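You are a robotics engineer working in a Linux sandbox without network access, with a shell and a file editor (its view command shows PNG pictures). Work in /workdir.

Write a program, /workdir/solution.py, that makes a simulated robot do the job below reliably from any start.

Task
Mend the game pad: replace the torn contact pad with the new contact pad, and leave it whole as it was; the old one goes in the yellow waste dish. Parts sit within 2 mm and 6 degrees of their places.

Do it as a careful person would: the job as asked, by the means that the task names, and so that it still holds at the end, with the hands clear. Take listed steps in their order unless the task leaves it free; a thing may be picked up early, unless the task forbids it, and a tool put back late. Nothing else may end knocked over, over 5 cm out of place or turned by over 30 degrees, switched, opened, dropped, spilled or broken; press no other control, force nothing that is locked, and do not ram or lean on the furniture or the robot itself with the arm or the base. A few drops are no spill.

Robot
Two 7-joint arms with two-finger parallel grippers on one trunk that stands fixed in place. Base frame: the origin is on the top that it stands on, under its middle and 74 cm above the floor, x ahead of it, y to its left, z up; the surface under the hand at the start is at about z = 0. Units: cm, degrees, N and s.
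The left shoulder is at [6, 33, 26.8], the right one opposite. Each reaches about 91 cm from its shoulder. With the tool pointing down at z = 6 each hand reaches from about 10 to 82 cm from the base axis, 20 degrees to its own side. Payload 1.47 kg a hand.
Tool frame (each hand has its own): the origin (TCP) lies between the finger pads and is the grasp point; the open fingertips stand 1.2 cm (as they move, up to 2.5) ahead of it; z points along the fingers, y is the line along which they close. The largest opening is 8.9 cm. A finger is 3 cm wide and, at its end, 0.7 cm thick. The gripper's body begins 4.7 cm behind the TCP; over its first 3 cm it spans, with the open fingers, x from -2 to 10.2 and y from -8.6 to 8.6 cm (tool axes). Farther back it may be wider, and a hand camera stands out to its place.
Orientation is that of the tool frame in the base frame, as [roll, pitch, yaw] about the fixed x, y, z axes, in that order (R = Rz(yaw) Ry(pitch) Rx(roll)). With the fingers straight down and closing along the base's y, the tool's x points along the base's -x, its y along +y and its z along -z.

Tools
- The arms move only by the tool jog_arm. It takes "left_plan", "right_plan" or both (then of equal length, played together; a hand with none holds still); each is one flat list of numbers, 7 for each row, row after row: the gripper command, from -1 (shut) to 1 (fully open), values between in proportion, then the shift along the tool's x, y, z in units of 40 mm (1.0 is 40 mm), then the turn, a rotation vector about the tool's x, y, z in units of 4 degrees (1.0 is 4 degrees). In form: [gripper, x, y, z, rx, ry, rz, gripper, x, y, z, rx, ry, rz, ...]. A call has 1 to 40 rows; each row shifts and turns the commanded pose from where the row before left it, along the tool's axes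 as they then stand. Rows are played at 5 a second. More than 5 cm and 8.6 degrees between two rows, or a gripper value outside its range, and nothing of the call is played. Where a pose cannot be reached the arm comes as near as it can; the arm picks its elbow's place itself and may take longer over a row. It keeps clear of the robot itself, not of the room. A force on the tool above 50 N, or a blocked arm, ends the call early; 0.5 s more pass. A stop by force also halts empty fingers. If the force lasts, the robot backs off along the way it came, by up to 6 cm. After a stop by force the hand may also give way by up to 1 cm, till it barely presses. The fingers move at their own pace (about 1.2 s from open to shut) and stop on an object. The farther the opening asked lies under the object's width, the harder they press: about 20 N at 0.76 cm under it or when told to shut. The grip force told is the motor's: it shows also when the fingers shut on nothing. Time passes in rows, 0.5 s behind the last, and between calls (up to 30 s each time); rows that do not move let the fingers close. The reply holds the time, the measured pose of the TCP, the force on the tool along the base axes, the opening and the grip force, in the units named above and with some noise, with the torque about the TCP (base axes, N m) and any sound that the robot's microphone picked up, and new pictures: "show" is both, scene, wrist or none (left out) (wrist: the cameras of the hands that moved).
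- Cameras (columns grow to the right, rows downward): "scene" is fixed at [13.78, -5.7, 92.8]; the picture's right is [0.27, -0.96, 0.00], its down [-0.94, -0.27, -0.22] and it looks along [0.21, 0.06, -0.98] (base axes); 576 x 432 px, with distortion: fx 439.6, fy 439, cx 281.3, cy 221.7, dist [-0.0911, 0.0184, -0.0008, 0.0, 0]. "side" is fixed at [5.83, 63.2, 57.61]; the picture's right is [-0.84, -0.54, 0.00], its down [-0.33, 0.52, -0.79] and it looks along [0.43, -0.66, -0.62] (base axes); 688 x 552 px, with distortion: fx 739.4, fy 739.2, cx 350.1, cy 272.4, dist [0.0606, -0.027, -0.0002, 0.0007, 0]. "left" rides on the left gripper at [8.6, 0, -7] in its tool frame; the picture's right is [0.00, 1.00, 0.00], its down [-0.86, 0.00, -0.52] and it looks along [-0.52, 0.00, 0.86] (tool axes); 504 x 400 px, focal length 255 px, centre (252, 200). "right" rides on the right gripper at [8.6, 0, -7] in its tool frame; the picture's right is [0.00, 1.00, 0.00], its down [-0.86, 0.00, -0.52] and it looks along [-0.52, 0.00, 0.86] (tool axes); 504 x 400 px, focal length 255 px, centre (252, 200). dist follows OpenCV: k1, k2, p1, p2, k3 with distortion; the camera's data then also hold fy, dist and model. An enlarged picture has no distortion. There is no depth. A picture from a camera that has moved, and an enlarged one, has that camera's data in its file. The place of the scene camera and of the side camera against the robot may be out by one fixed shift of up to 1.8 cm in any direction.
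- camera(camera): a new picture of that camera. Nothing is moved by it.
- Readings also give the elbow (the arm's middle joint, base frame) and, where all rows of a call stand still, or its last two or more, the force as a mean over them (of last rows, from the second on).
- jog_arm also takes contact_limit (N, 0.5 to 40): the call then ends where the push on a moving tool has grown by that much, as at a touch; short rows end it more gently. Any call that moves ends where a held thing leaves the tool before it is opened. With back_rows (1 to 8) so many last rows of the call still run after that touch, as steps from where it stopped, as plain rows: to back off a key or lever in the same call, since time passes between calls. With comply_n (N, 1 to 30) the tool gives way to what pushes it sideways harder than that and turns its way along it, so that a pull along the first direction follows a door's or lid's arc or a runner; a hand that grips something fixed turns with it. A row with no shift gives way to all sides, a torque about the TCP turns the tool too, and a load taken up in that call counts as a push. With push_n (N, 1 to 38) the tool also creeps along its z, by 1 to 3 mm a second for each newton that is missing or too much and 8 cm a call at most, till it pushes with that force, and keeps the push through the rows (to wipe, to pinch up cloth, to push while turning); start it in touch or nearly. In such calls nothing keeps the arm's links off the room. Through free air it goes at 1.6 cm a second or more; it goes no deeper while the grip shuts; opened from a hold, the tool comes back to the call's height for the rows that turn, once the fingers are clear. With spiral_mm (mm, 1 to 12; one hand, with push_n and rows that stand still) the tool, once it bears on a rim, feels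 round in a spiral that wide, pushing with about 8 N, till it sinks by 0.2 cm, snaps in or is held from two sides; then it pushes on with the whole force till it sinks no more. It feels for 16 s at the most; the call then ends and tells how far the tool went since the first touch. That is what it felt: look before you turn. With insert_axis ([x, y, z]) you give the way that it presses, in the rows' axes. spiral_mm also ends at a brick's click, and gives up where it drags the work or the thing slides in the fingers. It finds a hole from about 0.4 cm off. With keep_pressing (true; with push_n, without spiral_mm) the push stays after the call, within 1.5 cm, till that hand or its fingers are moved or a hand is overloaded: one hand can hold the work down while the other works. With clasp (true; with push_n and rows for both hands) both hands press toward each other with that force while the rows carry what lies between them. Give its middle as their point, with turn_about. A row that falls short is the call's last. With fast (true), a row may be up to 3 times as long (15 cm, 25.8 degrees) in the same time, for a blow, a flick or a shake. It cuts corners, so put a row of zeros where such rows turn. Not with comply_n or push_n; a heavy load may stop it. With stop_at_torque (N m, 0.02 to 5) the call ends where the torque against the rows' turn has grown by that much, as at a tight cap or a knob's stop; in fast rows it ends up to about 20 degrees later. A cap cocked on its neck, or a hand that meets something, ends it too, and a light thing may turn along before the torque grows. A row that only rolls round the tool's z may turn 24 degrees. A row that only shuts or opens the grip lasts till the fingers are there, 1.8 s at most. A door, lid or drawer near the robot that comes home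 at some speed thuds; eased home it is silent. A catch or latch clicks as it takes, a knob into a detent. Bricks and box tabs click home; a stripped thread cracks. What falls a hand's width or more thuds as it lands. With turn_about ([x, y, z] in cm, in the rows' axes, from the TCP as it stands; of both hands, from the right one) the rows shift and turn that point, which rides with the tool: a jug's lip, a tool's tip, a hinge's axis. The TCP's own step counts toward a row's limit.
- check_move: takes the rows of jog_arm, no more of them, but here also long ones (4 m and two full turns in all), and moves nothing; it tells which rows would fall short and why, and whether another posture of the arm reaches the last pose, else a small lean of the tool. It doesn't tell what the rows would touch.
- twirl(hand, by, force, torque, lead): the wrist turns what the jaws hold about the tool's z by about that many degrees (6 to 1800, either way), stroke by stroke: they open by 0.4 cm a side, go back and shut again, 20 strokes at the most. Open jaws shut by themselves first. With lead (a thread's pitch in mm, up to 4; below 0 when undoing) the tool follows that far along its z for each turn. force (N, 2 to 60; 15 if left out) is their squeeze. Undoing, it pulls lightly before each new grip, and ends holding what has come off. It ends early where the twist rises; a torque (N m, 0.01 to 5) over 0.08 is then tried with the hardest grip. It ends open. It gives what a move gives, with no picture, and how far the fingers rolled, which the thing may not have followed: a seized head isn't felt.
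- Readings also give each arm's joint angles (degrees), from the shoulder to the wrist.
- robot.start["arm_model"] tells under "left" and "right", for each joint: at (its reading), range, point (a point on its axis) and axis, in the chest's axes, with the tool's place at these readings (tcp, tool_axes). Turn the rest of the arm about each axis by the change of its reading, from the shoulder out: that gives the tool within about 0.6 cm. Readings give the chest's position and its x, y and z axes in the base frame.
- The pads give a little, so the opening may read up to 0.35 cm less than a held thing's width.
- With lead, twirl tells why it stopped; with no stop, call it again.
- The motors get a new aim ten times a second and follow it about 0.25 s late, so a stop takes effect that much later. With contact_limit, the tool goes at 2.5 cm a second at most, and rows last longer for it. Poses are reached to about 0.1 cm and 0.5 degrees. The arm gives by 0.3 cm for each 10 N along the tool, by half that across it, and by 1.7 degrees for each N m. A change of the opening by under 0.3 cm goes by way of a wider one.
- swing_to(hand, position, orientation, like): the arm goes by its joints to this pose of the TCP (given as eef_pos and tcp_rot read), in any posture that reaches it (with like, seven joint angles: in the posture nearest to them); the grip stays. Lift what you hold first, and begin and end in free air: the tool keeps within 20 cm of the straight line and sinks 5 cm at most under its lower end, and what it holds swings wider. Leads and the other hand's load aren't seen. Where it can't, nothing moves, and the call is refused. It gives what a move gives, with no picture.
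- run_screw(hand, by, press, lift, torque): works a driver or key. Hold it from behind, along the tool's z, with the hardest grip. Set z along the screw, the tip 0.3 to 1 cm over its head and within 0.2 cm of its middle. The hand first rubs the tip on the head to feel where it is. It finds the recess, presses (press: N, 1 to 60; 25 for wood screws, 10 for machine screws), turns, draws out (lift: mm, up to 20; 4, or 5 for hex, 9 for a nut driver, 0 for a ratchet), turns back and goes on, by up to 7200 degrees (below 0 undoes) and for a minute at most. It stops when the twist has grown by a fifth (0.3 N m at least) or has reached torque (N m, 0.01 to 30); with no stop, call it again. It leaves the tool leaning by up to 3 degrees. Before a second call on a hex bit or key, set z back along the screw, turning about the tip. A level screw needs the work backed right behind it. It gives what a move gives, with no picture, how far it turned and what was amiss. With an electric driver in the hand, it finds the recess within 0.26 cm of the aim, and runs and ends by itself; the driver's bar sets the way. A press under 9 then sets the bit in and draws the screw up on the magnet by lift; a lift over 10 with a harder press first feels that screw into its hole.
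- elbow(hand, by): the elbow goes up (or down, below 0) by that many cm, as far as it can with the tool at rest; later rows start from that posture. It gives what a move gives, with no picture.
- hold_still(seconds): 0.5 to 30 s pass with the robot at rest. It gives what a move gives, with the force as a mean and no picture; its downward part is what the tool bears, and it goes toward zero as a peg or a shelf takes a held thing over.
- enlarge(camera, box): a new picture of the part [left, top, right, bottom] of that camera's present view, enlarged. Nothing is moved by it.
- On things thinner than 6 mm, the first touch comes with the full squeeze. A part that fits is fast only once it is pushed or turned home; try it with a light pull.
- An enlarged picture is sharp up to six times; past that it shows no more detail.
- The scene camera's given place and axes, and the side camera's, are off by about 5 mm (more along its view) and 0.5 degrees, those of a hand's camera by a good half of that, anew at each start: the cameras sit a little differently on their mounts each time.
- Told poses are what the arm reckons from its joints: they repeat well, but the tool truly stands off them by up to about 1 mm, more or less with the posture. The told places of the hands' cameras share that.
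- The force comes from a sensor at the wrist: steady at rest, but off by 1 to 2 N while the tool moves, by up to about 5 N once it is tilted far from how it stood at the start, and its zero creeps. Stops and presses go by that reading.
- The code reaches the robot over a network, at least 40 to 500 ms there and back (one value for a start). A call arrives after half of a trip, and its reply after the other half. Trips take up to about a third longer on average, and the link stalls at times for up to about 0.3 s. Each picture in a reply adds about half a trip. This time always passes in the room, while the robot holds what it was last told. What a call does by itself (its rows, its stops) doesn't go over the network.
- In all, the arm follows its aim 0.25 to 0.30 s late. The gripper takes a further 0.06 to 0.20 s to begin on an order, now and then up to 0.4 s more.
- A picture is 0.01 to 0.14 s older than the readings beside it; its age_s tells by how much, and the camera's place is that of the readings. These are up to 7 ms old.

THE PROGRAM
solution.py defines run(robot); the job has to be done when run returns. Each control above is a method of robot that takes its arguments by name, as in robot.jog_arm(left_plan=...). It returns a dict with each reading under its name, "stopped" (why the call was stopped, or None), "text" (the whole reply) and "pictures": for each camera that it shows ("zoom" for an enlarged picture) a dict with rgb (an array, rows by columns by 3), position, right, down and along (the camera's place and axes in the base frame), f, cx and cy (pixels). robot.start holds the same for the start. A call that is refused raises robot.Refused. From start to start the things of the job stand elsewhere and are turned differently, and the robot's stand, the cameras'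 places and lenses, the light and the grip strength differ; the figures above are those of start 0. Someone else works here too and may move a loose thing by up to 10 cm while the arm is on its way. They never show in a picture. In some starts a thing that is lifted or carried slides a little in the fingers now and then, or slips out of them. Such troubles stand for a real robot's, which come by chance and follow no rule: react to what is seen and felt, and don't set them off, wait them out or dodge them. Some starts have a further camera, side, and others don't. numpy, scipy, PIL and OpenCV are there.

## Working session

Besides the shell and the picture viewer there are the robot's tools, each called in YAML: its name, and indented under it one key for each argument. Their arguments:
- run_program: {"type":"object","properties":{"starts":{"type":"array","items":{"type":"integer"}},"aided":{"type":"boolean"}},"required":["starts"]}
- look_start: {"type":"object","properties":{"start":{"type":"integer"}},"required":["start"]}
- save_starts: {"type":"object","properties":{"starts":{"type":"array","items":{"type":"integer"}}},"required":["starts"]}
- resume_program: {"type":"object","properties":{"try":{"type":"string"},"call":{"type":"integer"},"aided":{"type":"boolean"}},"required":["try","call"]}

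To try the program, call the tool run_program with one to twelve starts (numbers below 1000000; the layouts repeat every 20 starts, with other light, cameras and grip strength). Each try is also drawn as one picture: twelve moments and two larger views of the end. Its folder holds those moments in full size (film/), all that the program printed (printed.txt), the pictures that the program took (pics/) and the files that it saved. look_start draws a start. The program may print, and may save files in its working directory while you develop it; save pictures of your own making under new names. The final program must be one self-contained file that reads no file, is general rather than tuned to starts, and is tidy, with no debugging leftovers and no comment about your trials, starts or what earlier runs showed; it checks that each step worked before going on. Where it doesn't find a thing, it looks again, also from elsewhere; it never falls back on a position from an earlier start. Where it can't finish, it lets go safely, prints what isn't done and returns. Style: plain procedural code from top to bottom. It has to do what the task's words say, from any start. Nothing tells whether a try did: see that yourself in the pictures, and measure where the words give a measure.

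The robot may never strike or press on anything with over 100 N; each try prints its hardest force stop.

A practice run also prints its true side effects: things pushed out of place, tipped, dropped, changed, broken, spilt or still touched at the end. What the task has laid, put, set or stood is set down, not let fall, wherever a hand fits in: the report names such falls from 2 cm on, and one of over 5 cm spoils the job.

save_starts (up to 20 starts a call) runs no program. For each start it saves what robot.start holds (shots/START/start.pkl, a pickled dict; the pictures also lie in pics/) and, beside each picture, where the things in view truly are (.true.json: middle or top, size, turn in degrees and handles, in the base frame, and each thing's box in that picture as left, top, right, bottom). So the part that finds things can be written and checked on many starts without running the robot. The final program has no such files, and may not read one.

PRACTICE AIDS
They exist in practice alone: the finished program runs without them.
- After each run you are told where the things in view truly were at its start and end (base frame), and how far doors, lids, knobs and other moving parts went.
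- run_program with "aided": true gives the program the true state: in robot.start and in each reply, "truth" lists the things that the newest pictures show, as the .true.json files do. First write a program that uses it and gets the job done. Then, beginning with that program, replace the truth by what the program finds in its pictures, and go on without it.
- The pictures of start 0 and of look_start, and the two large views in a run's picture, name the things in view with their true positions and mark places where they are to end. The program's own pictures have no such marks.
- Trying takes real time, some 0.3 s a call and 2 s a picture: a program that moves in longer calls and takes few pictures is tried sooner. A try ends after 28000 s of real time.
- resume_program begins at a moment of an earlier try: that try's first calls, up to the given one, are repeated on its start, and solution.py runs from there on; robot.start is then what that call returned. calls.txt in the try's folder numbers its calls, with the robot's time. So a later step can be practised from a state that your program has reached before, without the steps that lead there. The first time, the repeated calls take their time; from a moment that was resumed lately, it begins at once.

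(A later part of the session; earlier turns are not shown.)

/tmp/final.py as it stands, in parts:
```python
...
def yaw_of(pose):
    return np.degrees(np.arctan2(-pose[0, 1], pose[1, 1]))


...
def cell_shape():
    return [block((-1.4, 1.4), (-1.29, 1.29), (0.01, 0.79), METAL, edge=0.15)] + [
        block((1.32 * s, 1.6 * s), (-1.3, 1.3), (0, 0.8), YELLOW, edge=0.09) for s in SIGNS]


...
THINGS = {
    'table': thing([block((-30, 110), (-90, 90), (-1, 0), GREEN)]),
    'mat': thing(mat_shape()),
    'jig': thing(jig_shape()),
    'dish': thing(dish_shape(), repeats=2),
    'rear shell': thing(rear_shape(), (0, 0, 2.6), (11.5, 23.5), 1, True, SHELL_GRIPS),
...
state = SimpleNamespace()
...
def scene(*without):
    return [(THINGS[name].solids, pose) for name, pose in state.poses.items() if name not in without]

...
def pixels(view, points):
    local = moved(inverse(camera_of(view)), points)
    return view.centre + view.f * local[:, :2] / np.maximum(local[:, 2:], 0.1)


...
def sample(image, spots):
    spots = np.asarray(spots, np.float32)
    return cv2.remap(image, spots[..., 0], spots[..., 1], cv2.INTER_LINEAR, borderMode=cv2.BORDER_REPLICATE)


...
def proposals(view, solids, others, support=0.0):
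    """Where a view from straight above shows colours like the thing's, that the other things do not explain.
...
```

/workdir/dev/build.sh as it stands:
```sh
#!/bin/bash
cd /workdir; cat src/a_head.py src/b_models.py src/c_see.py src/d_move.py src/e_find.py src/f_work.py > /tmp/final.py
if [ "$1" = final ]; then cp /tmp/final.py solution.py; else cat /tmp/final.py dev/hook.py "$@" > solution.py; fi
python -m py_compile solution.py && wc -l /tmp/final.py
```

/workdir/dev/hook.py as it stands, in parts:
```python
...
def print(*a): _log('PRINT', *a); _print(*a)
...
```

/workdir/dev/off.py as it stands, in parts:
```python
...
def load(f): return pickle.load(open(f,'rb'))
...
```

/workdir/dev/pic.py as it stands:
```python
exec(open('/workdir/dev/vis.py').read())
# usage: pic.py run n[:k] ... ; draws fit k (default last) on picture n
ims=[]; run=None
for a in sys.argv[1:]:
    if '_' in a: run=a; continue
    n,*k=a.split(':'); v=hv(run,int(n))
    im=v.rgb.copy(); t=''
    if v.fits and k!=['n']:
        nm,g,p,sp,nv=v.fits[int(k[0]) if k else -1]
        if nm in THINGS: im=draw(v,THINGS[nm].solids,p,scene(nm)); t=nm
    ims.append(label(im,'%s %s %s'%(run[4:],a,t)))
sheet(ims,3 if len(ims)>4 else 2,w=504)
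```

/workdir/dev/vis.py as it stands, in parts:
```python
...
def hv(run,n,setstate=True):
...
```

run_program:
  starts: [27,24,23,30]
  aided: true

```text
start 27: the program ran to its end; ended at 257 s after 193 calls; force stops 0; side effects: none; picture: runs/025_start27/film.png
truly, at the start (base frame, cm): new contact pad middle [44.5, -16.1, 0.3], turned 135.0 degrees; game pad front shell middle [30.2, 1.0, 2.9], turned -90.0 degrees; shoulder key middle [34.1, 4.8, 3.1], turned -90.0 degrees; shoulder key middle [34.2, -2.8, 3.1], turned -90.0 degrees; game pad rear shell middle [30.2, 1.0, 3.7], turned -90.0 degrees; yellow waste dish top [26.7, -15.8, 0.4], turned -149.0 degrees; game pad leaflet middle [58.6, 1.0, 13.3], turned -90.0 degrees; parts mat middle [32.2, 24.5, 0.6], turned -90.0 degrees; waste dish middle [26.7, -15.8, 1.2], turned -149.0 degrees
truly, at the end (base frame, cm): new contact pad middle [44.5, -16.1, 0.3], turned 135.0 degrees; game pad board middle [32.0, 1.0, 3.1], turned -90.0 degrees; game pad front shell middle [30.2, 1.0, 2.9], turned -90.0 degrees; inner frame middle [32.0, 1.0, 3.4], turned -90.0 degrees; rumble motor middle [28.8, 6.3, 3.0], turned -90.0 degrees; rumble motor middle [28.9, -4.3, 3.0], turned -90.0 degrees; shoulder key middle [40.1, 1.0, 0.7], turned 171.0 degrees; shoulder key middle [34.2, -2.8, 3.1], turned -90.0 degrees; pouch cell middle [43.3, 0.8, 0.4], turned -82.0 degrees; game pad rear shell middle [41.7, 24.3, 1.5], turned -90.0 degrees; torn contact pad middle [32.0, 5.4, 2.5], turned -90.0 degrees; yellow waste dish top [26.7, -15.8, 0.4], turned -149.0 degrees; game pad leaflet middle [59.1, 0.8, 13.3], turned -89.0 degrees; waste dish middle [26.7, -15.8, 1.2], turned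 -149.0 degrees; parts mat middle [32.2, 24.5, 0.6], turned -90.0 degrees
rear shell: injected drop; trying again
cell: injected drop; trying again
left key: injected drop; trying again
Stopped: the left key was not found. Not done: open the game pad; put the torn pad in the dish; fit the new pad and close the game pad

start 24: the program ran to its end; ended at 184 s after 160 calls; force stops 0; side effects: none; picture: runs/025_start24/film.png
truly, at the start (base frame, cm): new contact pad middle [38.5, -4.4, 0.3], turned -9.0 degrees; game pad front shell middle [25.2, 11.0, 2.9], turned -90.0 degrees; shoulder key middle [29.1, 14.8, 3.1], turned -90.0 degrees; shoulder key middle [29.1, 7.2, 3.1], turned -90.0 degrees; game pad rear shell middle [25.2, 11.0, 3.7], turned -90.0 degrees; yellow waste dish top [23.0, -6.1, 0.4], turned -2.0 degrees; game pad leaflet middle [53.6, 11.0, 13.3], turned -90.0 degrees; parts mat middle [27.2, 34.5, 0.6], turned -90.0 degrees; waste dish middle [23.0, -6.1, 1.2], turned -2.0 degrees
truly, at the end (base frame, cm): new contact pad middle [38.5, -4.4, 0.3], turned -9.0 degrees; arrow key rubber middle [27.0, 6.6, 2.5], turned -90.0 degrees; game pad board middle [27.0, 11.0, 3.1], turned -90.0 degrees; game pad front shell middle [25.2, 11.0, 2.9], turned -90.0 degrees; inner frame middle [27.0, 11.0, 3.4], turned -90.0 degrees; rumble motor middle [23.8, 16.5, 3.1], turned -79.0 degrees; rumble motor middle [23.9, 5.7, 3.0], turned -90.0 degrees; shoulder key middle [29.1, 14.8, 3.1], turned -90.0 degrees; shoulder key middle [29.1, 7.2, 3.1], turned -90.0 degrees; pouch cell middle [28.2, 11.0, 4.1], turned -91.0 degrees; game pad rear shell middle [36.7, 34.5, 1.5], turned -90.0 degrees; torn contact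 pad middle [27.0, 15.4, 2.5], turned -90.0 degrees; yellow waste dish top [23.0, -6.1, 0.4], turned -2.0 degrees; waste dish middle [23.0, -6.1, 1.2], turned -2.0 degrees; game pad leaflet middle [53.6, 11.0, 13.3], turned -90.0 degrees; parts mat middle [27.2, 34.5, 0.6], turned -90.0 degrees
rear shell: injected drop; trying again
cell: injected drop; trying again
Stopped: the cell was not found. Not done: open the game pad; put the torn pad in the dish; fit the new pad and close the game pad

start 23: the program ran to its end; ended at 200 s after 154 calls; force stops 0; side effects: none; picture: runs/025_start23/film.png
truly, at the start (base frame, cm): new contact pad middle [16.3, -5.3, 0.3], turned -12.0 degrees; game pad front shell middle [35.2, 11.0, 2.9], turned -90.0 degrees; shoulder key middle [39.1, 14.8, 3.1], turned -90.0 degrees; shoulder key middle [39.1, 7.2, 3.1], turned -90.0 degrees; game pad rear shell middle [35.2, 11.0, 3.7], turned -90.0 degrees; yellow waste dish top [31.4, -6.4, 0.4], turned -170.0 degrees; parts mat middle [37.2, 34.5, 0.6], turned -90.0 degrees; game pad leaflet middle [63.6, 11.0, 13.3], turned -90.0 degrees; waste dish middle [31.4, -6.4, 1.2], turned -170.0 degrees
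truly, at the end (base frame, cm): new contact pad middle [16.3, -5.3, 0.3], turned -12.0 degrees; game pad board middle [37.0, 11.0, 3.1], turned -90.0 degrees; game pad front shell middle [35.2, 11.0, 2.9], turned -90.0 degrees; inner frame middle [37.0, 11.0, 3.4], turned -90.0 degrees; rumble motor middle [33.8, 16.3, 3.0], turned -90.0 degrees; rumble motor middle [33.8, 5.7, 3.0], turned -90.0 degrees; shoulder key middle [39.1, 14.8, 3.1], turned -90.0 degrees; shoulder key middle [39.1, 7.2, 3.1], turned -90.0 degrees; pouch cell middle [37.0, 11.0, 4.1], turned -87.0 degrees; game pad rear shell middle [46.7, 34.6, 1.5], turned -90.0 degrees; torn contact pad middle [37.0, 15.4, 2.5], turned -90.0 degrees; yellow waste dish top [31.4, -6.4, 0.4], turned -170.0 degrees; waste dish middle [31.4, -6.4, 1.2], turned -170.0 degrees
rear shell: injected drop; trying again
cell: injected drop; trying again
Stopped: the cell was not found. Not done: open the game pad; put the torn pad in the dish; fit the new pad and close the game pad

start 30: the program ran to its end; ended at 914 s after 580 calls; force stops 0; side effects: none; picture: runs/025_start30/film.png
truly, at the start (base frame, cm): new contact pad middle [36.0, 5.9, 0.3], turned 80.0 degrees; game pad front shell middle [25.2, 6.0, 2.9], turned -90.0 degrees; shoulder key middle [29.1, 9.8, 3.1], turned -90.0 degrees; shoulder key middle [29.1, 2.2, 3.1], turned -90.0 degrees; game pad rear shell middle [25.2, 6.0, 3.7], turned -90.0 degrees; yellow waste dish top [29.2, -15.0, 0.4], turned -56.0 degrees; game pad leaflet middle [53.6, 6.0, 13.3], turned -90.0 degrees; waste dish middle [29.2, -15.0, 1.2], turned -56.0 degrees; parts mat middle [27.2, 29.5, 0.6], turned -90.0 degrees
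truly, at the end (base frame, cm): new contact pad middle [27.0, 10.4, 2.5], turned 90.0 degrees; game pad front shell middle [25.2, 6.0, 2.9], turned -90.0 degrees; rumble motor middle [23.8, 11.3, 3.0], turned -90.0 degrees; shoulder key middle [29.2, 9.8, 3.1], turned -89.0 degrees; shoulder key middle [29.1, 2.2, 3.1], turned -90.0 degrees; game pad rear shell middle [25.2, 6.0, 3.7], turned -90.0 degrees; torn contact pad middle [29.1, -15.1, 0.7], turned -146.0 degrees; yellow waste dish top [29.2, -15.0, 0.4], turned -56.0 degrees; waste dish middle [29.2, -15.0, 1.2], turned -56.0 degrees; game pad leaflet middle [53.9, 6.2, 13.3], turned -90.0 degrees; parts mat middle [27.2, 29.5, 0.6], turned -90.0 degrees
rear shell: injected drop; trying again
frame: injected drop; trying again
left motor: injected drop; trying again
right key: injected drop; trying again
rear shell: injected drop; trying again
The new contact pad is in, the game pad is closed and the torn pad lies in the dish.
```

```bash
cd /workdir && dev/build.sh; python dev/sum.py 025 | cut -c1-700; for s in 27 24 23; do grep -n "INJECT\|search\|unreach" runs/025_start$s/log.txt | tail -5 | cut -c1-150; grep "fit v" runs/025_start$s/log.txt | awk '{print $2}' | uniq | tail -14 | tr '\n' ' '; echo; done
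```

```text
1121 /tmp/final.py
025_start23 FAILED | rear shell: injected drop; trying again | SEARCH rear shell t=86 j3=-53 | low v024 cell share 0.30  | cell: injected drop; trying again | SEARCH cell t=147 j3=-38 | Stopped: the cell was not found. Not done: open the game pad; put the torn pad in the dish; fit the new pad and cl | END t=200 cpu=16
025_start24 FAILED | rear shell: injected drop; trying again | SEARCH rear shell t=81 j3=-0 | cell: injected drop; trying again | SEARCH cell t=136 j3=7 | Stopped: the cell was not found. Not done: open the game pad; put the torn pad in the dish; fit the new pad and cl | END t=184 cpu=16
025_start27 FAILED | rear shell: injected drop; trying again | SEARCH rear shell t=76 j3=-7 | cell: injected drop; trying again | SEARCH cell t=127 j3=18 | left key: injected drop; trying again | SEARCH left key t=179 j3=34 | Stopped: the left key was not found. Not done: open the game pad; put the torn pad in the dish; fit the new pad an | END t=257 cpu=23
025_start30 OK | rear shell: injected drop; trying again | SEARCH rear shell t=95 j3=-13 | low v025 cell share 0.49  | frame: injected drop; trying again | SEARCH frame t=303 j3=29 | left motor: injected drop; trying again | SEARCH left motor t=592 j3=-37 | right key: injected drop; trying again | SEARCH right key t=692 j3=-24 | left key: .38 .40 -.03S  | rear shell: injected drop; trying again | SEARCH rear shell t=838 j3=12 | END t=914 cpu=34
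179:    unreach left hand would fall short: row 9 (row 9: the arm would meet the robot's body; short by 0.6 cm and 0.0 degrees
180:    unreach left hand would fall short: row 8, 9 (row 8: the arm would meet the robot's body; short by 0.8 cm and 1.0 degr
181:    unreach left hand would fall short: row 9, 10 (row 9: the arm would meet the robot's body; short by 2.8 cm and 13.0 de
182:    unreach left hand would fall short: row 8, 9 (row 8: the arm would meet the robot's body; short by 4.2 cm and 16.0 deg
183:    unreach left hand would fall short: row 8 (row 8: the arm would meet the robot's body; short by 3.5 cm and 4.0 degrees
v027 v028 v029 v030 v031 v032 v033 v034 v037 v040 v041 v044 v047 v050 
199:    unreach left hand would fall short: row 4, 5, 6, 7, 8 (row 4: the arm would meet the robot's body; short by 2.2 cm and
200:    unreach left hand would fall short: row 4, 5, 6, 7 (row 4: the arm would meet the robot's body; short by 3.4 cm and 6.
201:    unreach left hand would fall short: row 4, 5, 6, 7, 8 (row 4: the arm would meet the robot's body; short by 3.3 cm and
202:    unreach left hand would fall short: row 4, 5, 6, 7 (row 4: the arm would meet the robot's body; short by 1.1 cm and 2.
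203:    unreach left hand would fall short: row 5, 6, 7, 8, 9, 10 (row 5: the arm would meet the robot's body; short by 0.6 cm
v014 v017 v018 v019 v020 v021 v022 v023 v024 v026 v027 v028 v029 v030 
167:    unreach left hand would fall short: row 4, 5, 6, 7 (row 4: the arm would meet the robot's body; short by 3.1 cm and 3.
168:    unreach left hand would fall short: row 4, 5, 6, 7, 8 (row 4: the arm would meet the robot's body; short by 4.9 cm and
169:    unreach left hand would fall short: row 3, 4, 5, 6, 7 (row 3: the arm would meet the robot's body; short by 0.5 cm and
170:    unreach left hand would fall short: row 3, 4, 5, 6, 7 (row 3: the arm would meet the robot's body; short by 0.3 cm and
171:    unreach left hand would fall short: row 5, 6, 7, 8, 9, 10 (row 5: the arm would meet the robot's body; short by 3.0 cm
v017 v018 v019 v020 v021 v022 v023 v024 v025 v026 v027 v028 v029 v030 
```

```bash
cd /workdir && for s in 27 24 23; do grep -A200 "INJECT drop [cl]" runs/025_start$s/log.txt | tail -n +1 | awk '/INJECT/{buf=""} {buf=buf"\n"$0} END{print buf}' | grep -v unreach | cut -c1-125 | head -14; done; python dev/pic.py 025_start27 35:n 37:n 025_start24 27:n 28:n 025_start23 26:n 27:n; grep -h "INJECT" runs/025_start30/log.txt
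```

```text
      INJECT drop left key 0.53 (36.90 6.18 4.57 y0.1 t0.3) []
  PRINT left key: injected drop; trying again
  search left key t=179 j3=34
    fit v037 left key share 0.30 (40.11 0.73 -0.54 y-98.7 t4.6) [0.30 0.02 -0.54 | 0.3 -4.5 -8.7]  LOW
    fit v037 left key share 0.35 (39.88 0.32 -0.21 y-1.7 t5.1) [-0.09 -0.49 -0.21 | -3.3 3.8 -11.8]  LOW
    fit v037 left key share 0.27 (40.32 0.39 0.01 y145.6 t4.5) [-0.13 0.19 0.01 | 4.4 -0.8 -4.4]  LOW
    fit v037 left key share 0.31 (40.24 0.93 0.05 y-114.0 t7.1) [0.11 0.00 0.05 | -1.7 -6.9 6.1]  LOW
    fit v037 left key share 0.22 (40.12 0.19 0.11 y36.2 t8.3) [-0.22 -0.64 0.11 | -6.5 5.1 -4.0]  LOW
    fit v037 left key share 0.21 (39.64 0.36 -0.20 y-63.2 t3.2) [0.43 -1.00 -0.20 | -2.4 -2.2 -3.2]  LOW
    fit v037 left key share 0.31 (40.28 0.31 0.20 y178.5 t8.2) [-0.19 0.31 0.20 | 2.1 8.0 -1.4]  LOW
    fit v037 left key share 0.23 (40.64 0.54 0.32 y118.7 t2.7) [-0.41 -0.16 0.32 | -2.5 1.0 -1.3]  LOW
    fit v037 left key share 0.02 (50.81 -13.69 -0.00 y-89.7 t0.4) [0.27 -0.42 -0.00 | 0.3 0.2 0.3]  LOW
    fit v037 left key share 0.08 (50.79 -13.83 -0.03 y0.0 t1.1) [-0.24 0.00 -0.03 | -0.0 -1.1 0.0]  LOW

      INJECT drop cell 0.52 (32.53 10.97 4.52 y0.1 t0.1) []
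  PRINT cell: injected drop; trying again
  search cell t=136 j3=7
    fit v026 cell share 0.38 (45.24 -8.70 0.02 y94.8 t1.1) [-0.03 0.07 0.02 | 0.1 -1.1 4.8]  LOW
    fit v026 cell share 0.20 (45.30 -8.63 -0.02 y-88.7 t1.3) [-0.04 -0.01 -0.02 | 1.3 -0.2 1.3]  LOW
    fit v026 cell share 0.25 (45.20 -8.95 -0.03 y-0.0 t1.0) [-0.33 -0.28 -0.03 | -0.9 0.4 -0.0]  LOW
    fit v026 cell share 0.23 (45.20 -8.91 -0.04 y-179.0 t1.0) [0.32 0.24 -0.04 | -0.9 -0.3 1.0]  LOW
    fit v026 cell share 0.12 (45.04 -8.66 -0.14 y116.9 t0.5) [0.33 0.12 -0.14 | 0.5 -0.0 -3.1]  LOW
    fit v026 cell share 0.13 (44.99 -8.64 0.03 y-65.6 t2.0) [-0.38 -0.15 0.03 | 1.8 -0.8 -5.6]  LOW
    fit v026 cell share 0.14 (45.23 -9.30 -0.04 y150.9 t0.9) [-0.04 0.21 -0.04 | 0.8 0.3 0.9]  LOW
    fit v026 cell share 0.14 (45.12 -9.26 0.05 y-27.8 t3.4) [-0.08 -0.24 0.05 | -1.3 3.1 2.1]  LOW
    fit v026 cell share 0.00 (58.26 23.41 -0.00 y100.0 t0.0) [0.00 0.00 0.00 | 0.0 0.0 0.0]  LOW
    fit v026 cell share 0.00 (58.26 23.41 -0.00 y-80.0 t0.0) [0.00 0.00 0.00 | 0.0 0.0 0.0]  LOW

      INJECT drop cell 0.52 (42.50 10.92 4.53 y0.3 t0.2) []
  PRINT cell: injected drop; trying again
  search cell t=147 j3=-38
    fit v025 cell share 0.00 (68.13 23.90 -0.00 y100.0 t0.0) [0.00 0.00 0.00 | 0.0 0.0 0.0]  LOW
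    fit v025 cell share 0.00 (68.13 23.90 -0.00 y-80.0 t0.0) [0.00 0.00 0.00 | 0.0 0.0 0.0]  LOW
    fit v025 cell share 0.00 (68.28 22.67 -0.14 y33.1 t2.3) [-0.66 -1.03 -0.14 | 0.1 -2.3 3.1]  LOW
    fit v025 cell share 0.00 (68.34 23.90 -0.00 y-150.0 t0.0) [0.00 -0.00 0.00 | 0.0 -0.0 0.0]  LOW
    fit v025 cell share 0.00 (67.70 23.47 -0.00 y-0.0 t0.0) [0.00 0.00 0.00 | 0.0 0.0 0.0]  LOW
    fit v025 cell share 0.00 (67.70 23.47 -0.00 y180.0 t0.0) [0.00 0.00 0.00 | 0.0 0.0 0.0]  LOW
    fit v025 cell share 0.00 (68.77 23.90 -0.00 y130.0 t0.0) [-0.00 0.00 0.00 | 0.0 0.0 -0.0]  LOW
    fit v025 cell share 0.00 (68.77 23.90 -0.00 y-50.0 t0.0) [0.00 0.00 0.00 | 0.0 0.0 -0.0]  LOW
    fit v026 cell share 0.22 (55.14 -8.79 -0.02 y0.3 t0.5) [-0.34 0.21 -0.02 | 0.2 0.5 0.3]  LOW
    fit v026 cell share 0.25 (55.31 -8.76 -0.14 y180.0 t4.1) [0.17 -0.24 -0.14 | 0.5 4.1 -0.0]  LOW
      INJECT drop rear shell 1.10 (38.59 29.49 4.88 y-0.0 t0.3) []
      INJECT drop frame 0.68 (20.15 -6.54 4.53 y0.3 t0.2) []
    INJECT drop left motor 0.64 (28.20 13.44 4.55 y0.2 t0.2) []
    INJECT drop right key 0.60 (30.78 0.95 4.51 y0.2 t0.5) []
    INJECT drop rear shell 0.95 (27.03 5.93 4.73 y0.5 t0.4) []
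```

View /workdir/pics/m.png

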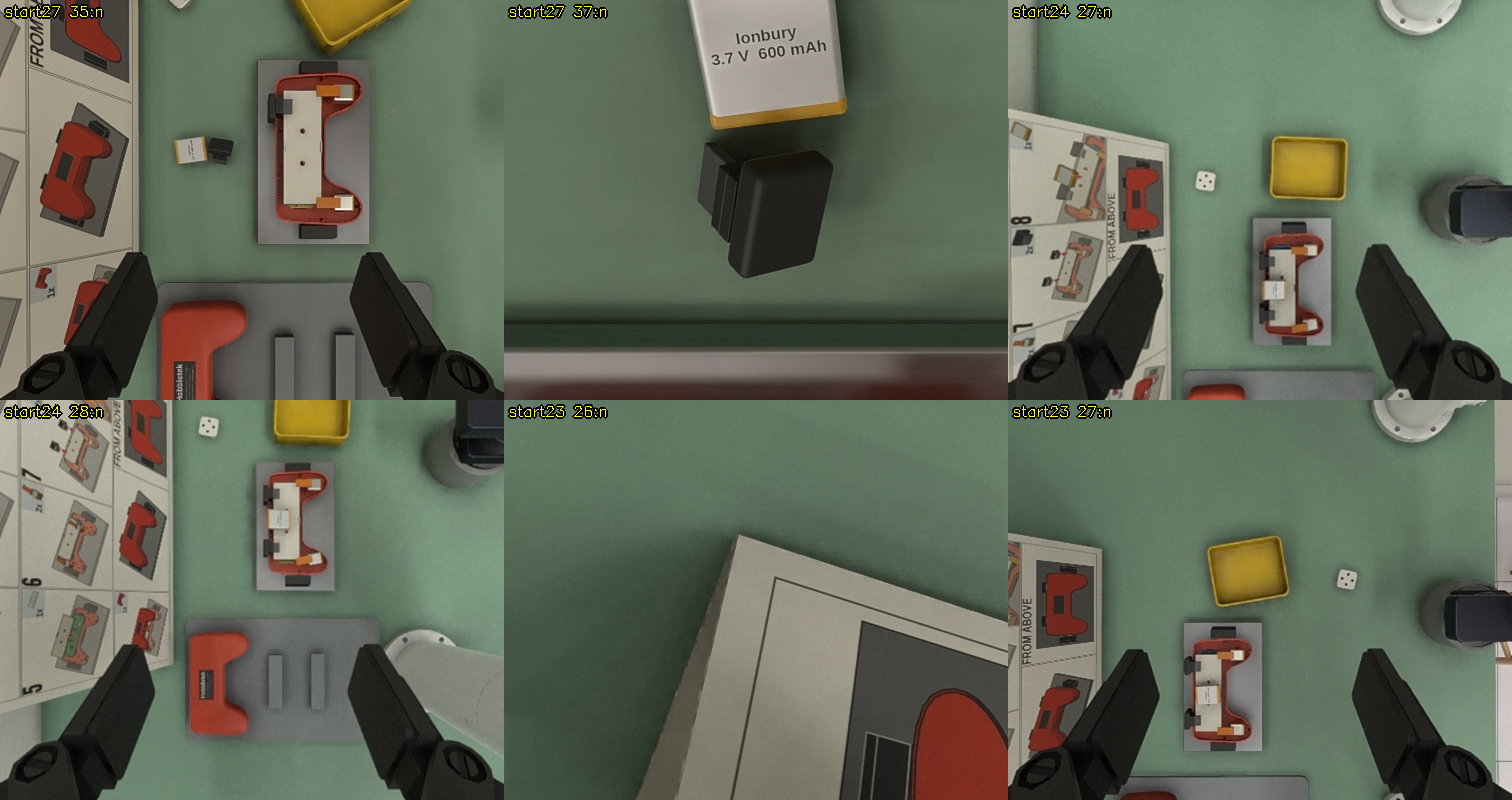

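```bash
cd /workdir && cat > dev/moved.py <<'EOF'
import sys,glob,pickle,numpy as np
for d in sorted(sum([glob.glob('/workdir/runs/%s*'%a) for a in sys.argv[1:]],[])):
    last={}
    for f in sorted(glob.glob(d+'/v*.pkl')):
        p=pickle.load(open(f,'rb'))
        for t in p['truth']:
            if t['name'] in ('game pad leaflet','parts mat','waste dish','game pad front shell') and 'centre' in t:
                c=np.array(t['centre'])
                if t['name'] in last and np.abs(c-last[t['name']][0]).max()>.05: print(d.split('/')[-1],t['name'],last[t['name']][1],'->',f[-8:-4],np.round(c-last[t['name']][0],2),p['reading']['left_eef_pos'],p['reading']['left_tcp_rot'])
                last[t['name']]=c,f[-8:-4]
EOF
python dev/moved.py 025; cat > /tmp/t6.py <<'EOF'
exec(open('/workdir/dev/vis.py').read())
for r,n in (('025_start24',25),('025_start23',25),('025_start27',35)):
    v=hv(r,n); nm='cell' if n<30 else 'left key'
    print(r,[(np.round(p[:3,3],1).tolist(),round(yaw_of(p)),round(s,2)) for p,s in proposals(v,THINGS[nm].solids,scene(nm))[:12]])
EOF
python /tmp/t6.py
```

```text
025_start27 game pad leaflet v040 -> v041 [ 0.5 -0.2  0. ] [50.7, -10.96, 8.78] [179.9, 0.1, -160.2]
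025_start30 game pad leaflet v051 -> v052 [0.3 0.2 0. ] [44.33, 1.86, 9.76] [-180.0, 0.0, -135.0]
025_start24 [([45.3, -8.7, -0.0], 90, np.float32(0.34)), ([45.3, -8.7, -0.0], -90, np.float32(0.34)), ([45.5, -8.7, -0.0], 0, np.float32(0.33)), ([45.5, -8.7, -0.0], 180, np.float32(0.33)), ([58.0, 23.4, -0.0], 90, np.float32(0.33)), ([58.0, 23.4, -0.0], -90, np.float32(0.33)), ([58.5, 23.4, -0.0], 30, np.float32(0.31)), ([58.5, 23.4, -0.0], -150, np.float32(0.31)), ([58.5, 23.2, -0.0], 120, np.float32(0.3)), ([58.5, 23.2, -0.0], -60, np.float32(0.3)), ([58.0, 23.4, -0.0], 0, np.float32(0.3)), ([58.0, 23.4, -0.0], 180, np.float32(0.3))]
025_start23 [([68.1, 23.5, -0.0], 100, np.float32(0.27)), ([68.1, 23.5, -0.0], -80, np.float32(0.27)), ([68.1, 23.5, -0.0], 20, np.float32(0.26)), ([68.1, 23.5, -0.0], -160, np.float32(0.26)), ([55.5, -9.0, -0.0], 0, np.float32(0.25)), ([55.5, -9.0, -0.0], 180, np.float32(0.25)), ([67.9, 23.0, -0.0], 170, np.float32(0.24)), ([67.9, 23.0, -0.0], -10, np.float32(0.24)), ([55.3, -9.0, -0.0], 90, np.float32(0.24)), ([55.3, -9.0, -0.0], -90, np.float32(0.24)), ([68.3, 23.5, -0.0], 70, np.float32(0.22)), ([68.3, 23.5, -0.0], -110, np.float32(0.22))]
025_start27 [([40.1, 1.2, -0.0], -90, np.float32(0.39)), ([51.2, -13.4, -0.0], -90, np.float32(0.32)), ([51.2, -13.8, -0.0], 150, np.float32(0.29)), ([51.2, -13.8, -0.0], 180, np.float32(0.29)), ([40.1, 1.2, -0.0], -120, np.float32(0.29)), ([39.9, 0.8, -0.0], 0, np.float32(0.29)), ([40.3, 0.6, -0.0], 150, np.float32(0.28)), ([51.2, -13.8, -0.0], 0, np.float32(0.28)), ([50.8, -13.8, -0.0], 30, np.float32(0.28)), ([51.0, -13.4, -0.0], 90, np.float32(0.26)), ([40.3, 1.2, -0.0], -60, np.float32(0.25)), ([39.9, 0.8, -0.0], 30, np.float32(0.25))]
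```

```bash
cd /workdir && cat > /tmp/t6.py <<'EOF'
exec(open('/workdir/dev/vis.py').read())
def zoomed(v,k=1.8):
    w=SimpleNamespace(**vars(v)); M=np.array([[k,0,(1-k)*251.5],[0,k,(1-k)*199.5]])
    w.image=cv2.warpAffine(v.image,M,(504,400),flags=cv2.INTER_CUBIC); w.f=v.f*k; return w
for col in ((185,185,180),(205,205,208)):
  METAL=col; S=cell_shape()
  for r,n in (('025_start24',25),('025_start23',25)):
    v=hv(r,n)
    print(r,col,[(np.round(p[:3,3],1).tolist(),round(yaw_of(p)),round(float(s),2)) for p,s in proposals(zoomed(v),S,scene('cell')) if p[0,3]<state.poses['jig'][0,3]+15][:7:2])
    s=pixels(v,[[*(state.poses['jig'][:2,3]+[1.1*(r[-1]=='4'),0]),4.5],[*(state.poses['jig'][:2,3]+[0,3]),3.6]]); print(np.exp(sample(v.image,s[None]))-20)
EOF
python /tmp/t6.py
```

```text
025_start24 (185, 185, 180) []
[[[224.88242 222.75427 222.91824]
  [206.97186 200.96852 186.8676 ]]]
025_start23 (185, 185, 180) [([36.9, 11.0, 3.6], 100, 0.15), ([37.0, 11.1, 3.6], 130, 0.12), ([36.6, 11.2, 3.6], 40, 0.11)]
[[[204.50394 202.02608 202.92302]
  [176.52599 169.06488 159.48679]]]
025_start24 (205, 205, 208) [([27.8, 11.1, 3.6], 0, 0.22), ([28.1, 11.1, 3.6], 90, 0.19), ([27.8, 11.2, 3.6], 150, 0.18), ([27.7, 10.9, 3.6], 30, 0.16)]
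[[[224.88242 222.75427 222.91824]
  [206.97186 200.96852 186.8676 ]]]
025_start23 (205, 205, 208) [([36.9, 11.1, 3.6], 90, 0.16), ([36.3, 11.2, 3.6], 0, 0.14), ([36.9, 11.1, 3.6], 120, 0.12), ([36.5, 11.2, 3.6], 30, 0.11)]
[[[204.50394 202.02608 202.92302]
  [176.52599 169.06488 159.48679]]]
```

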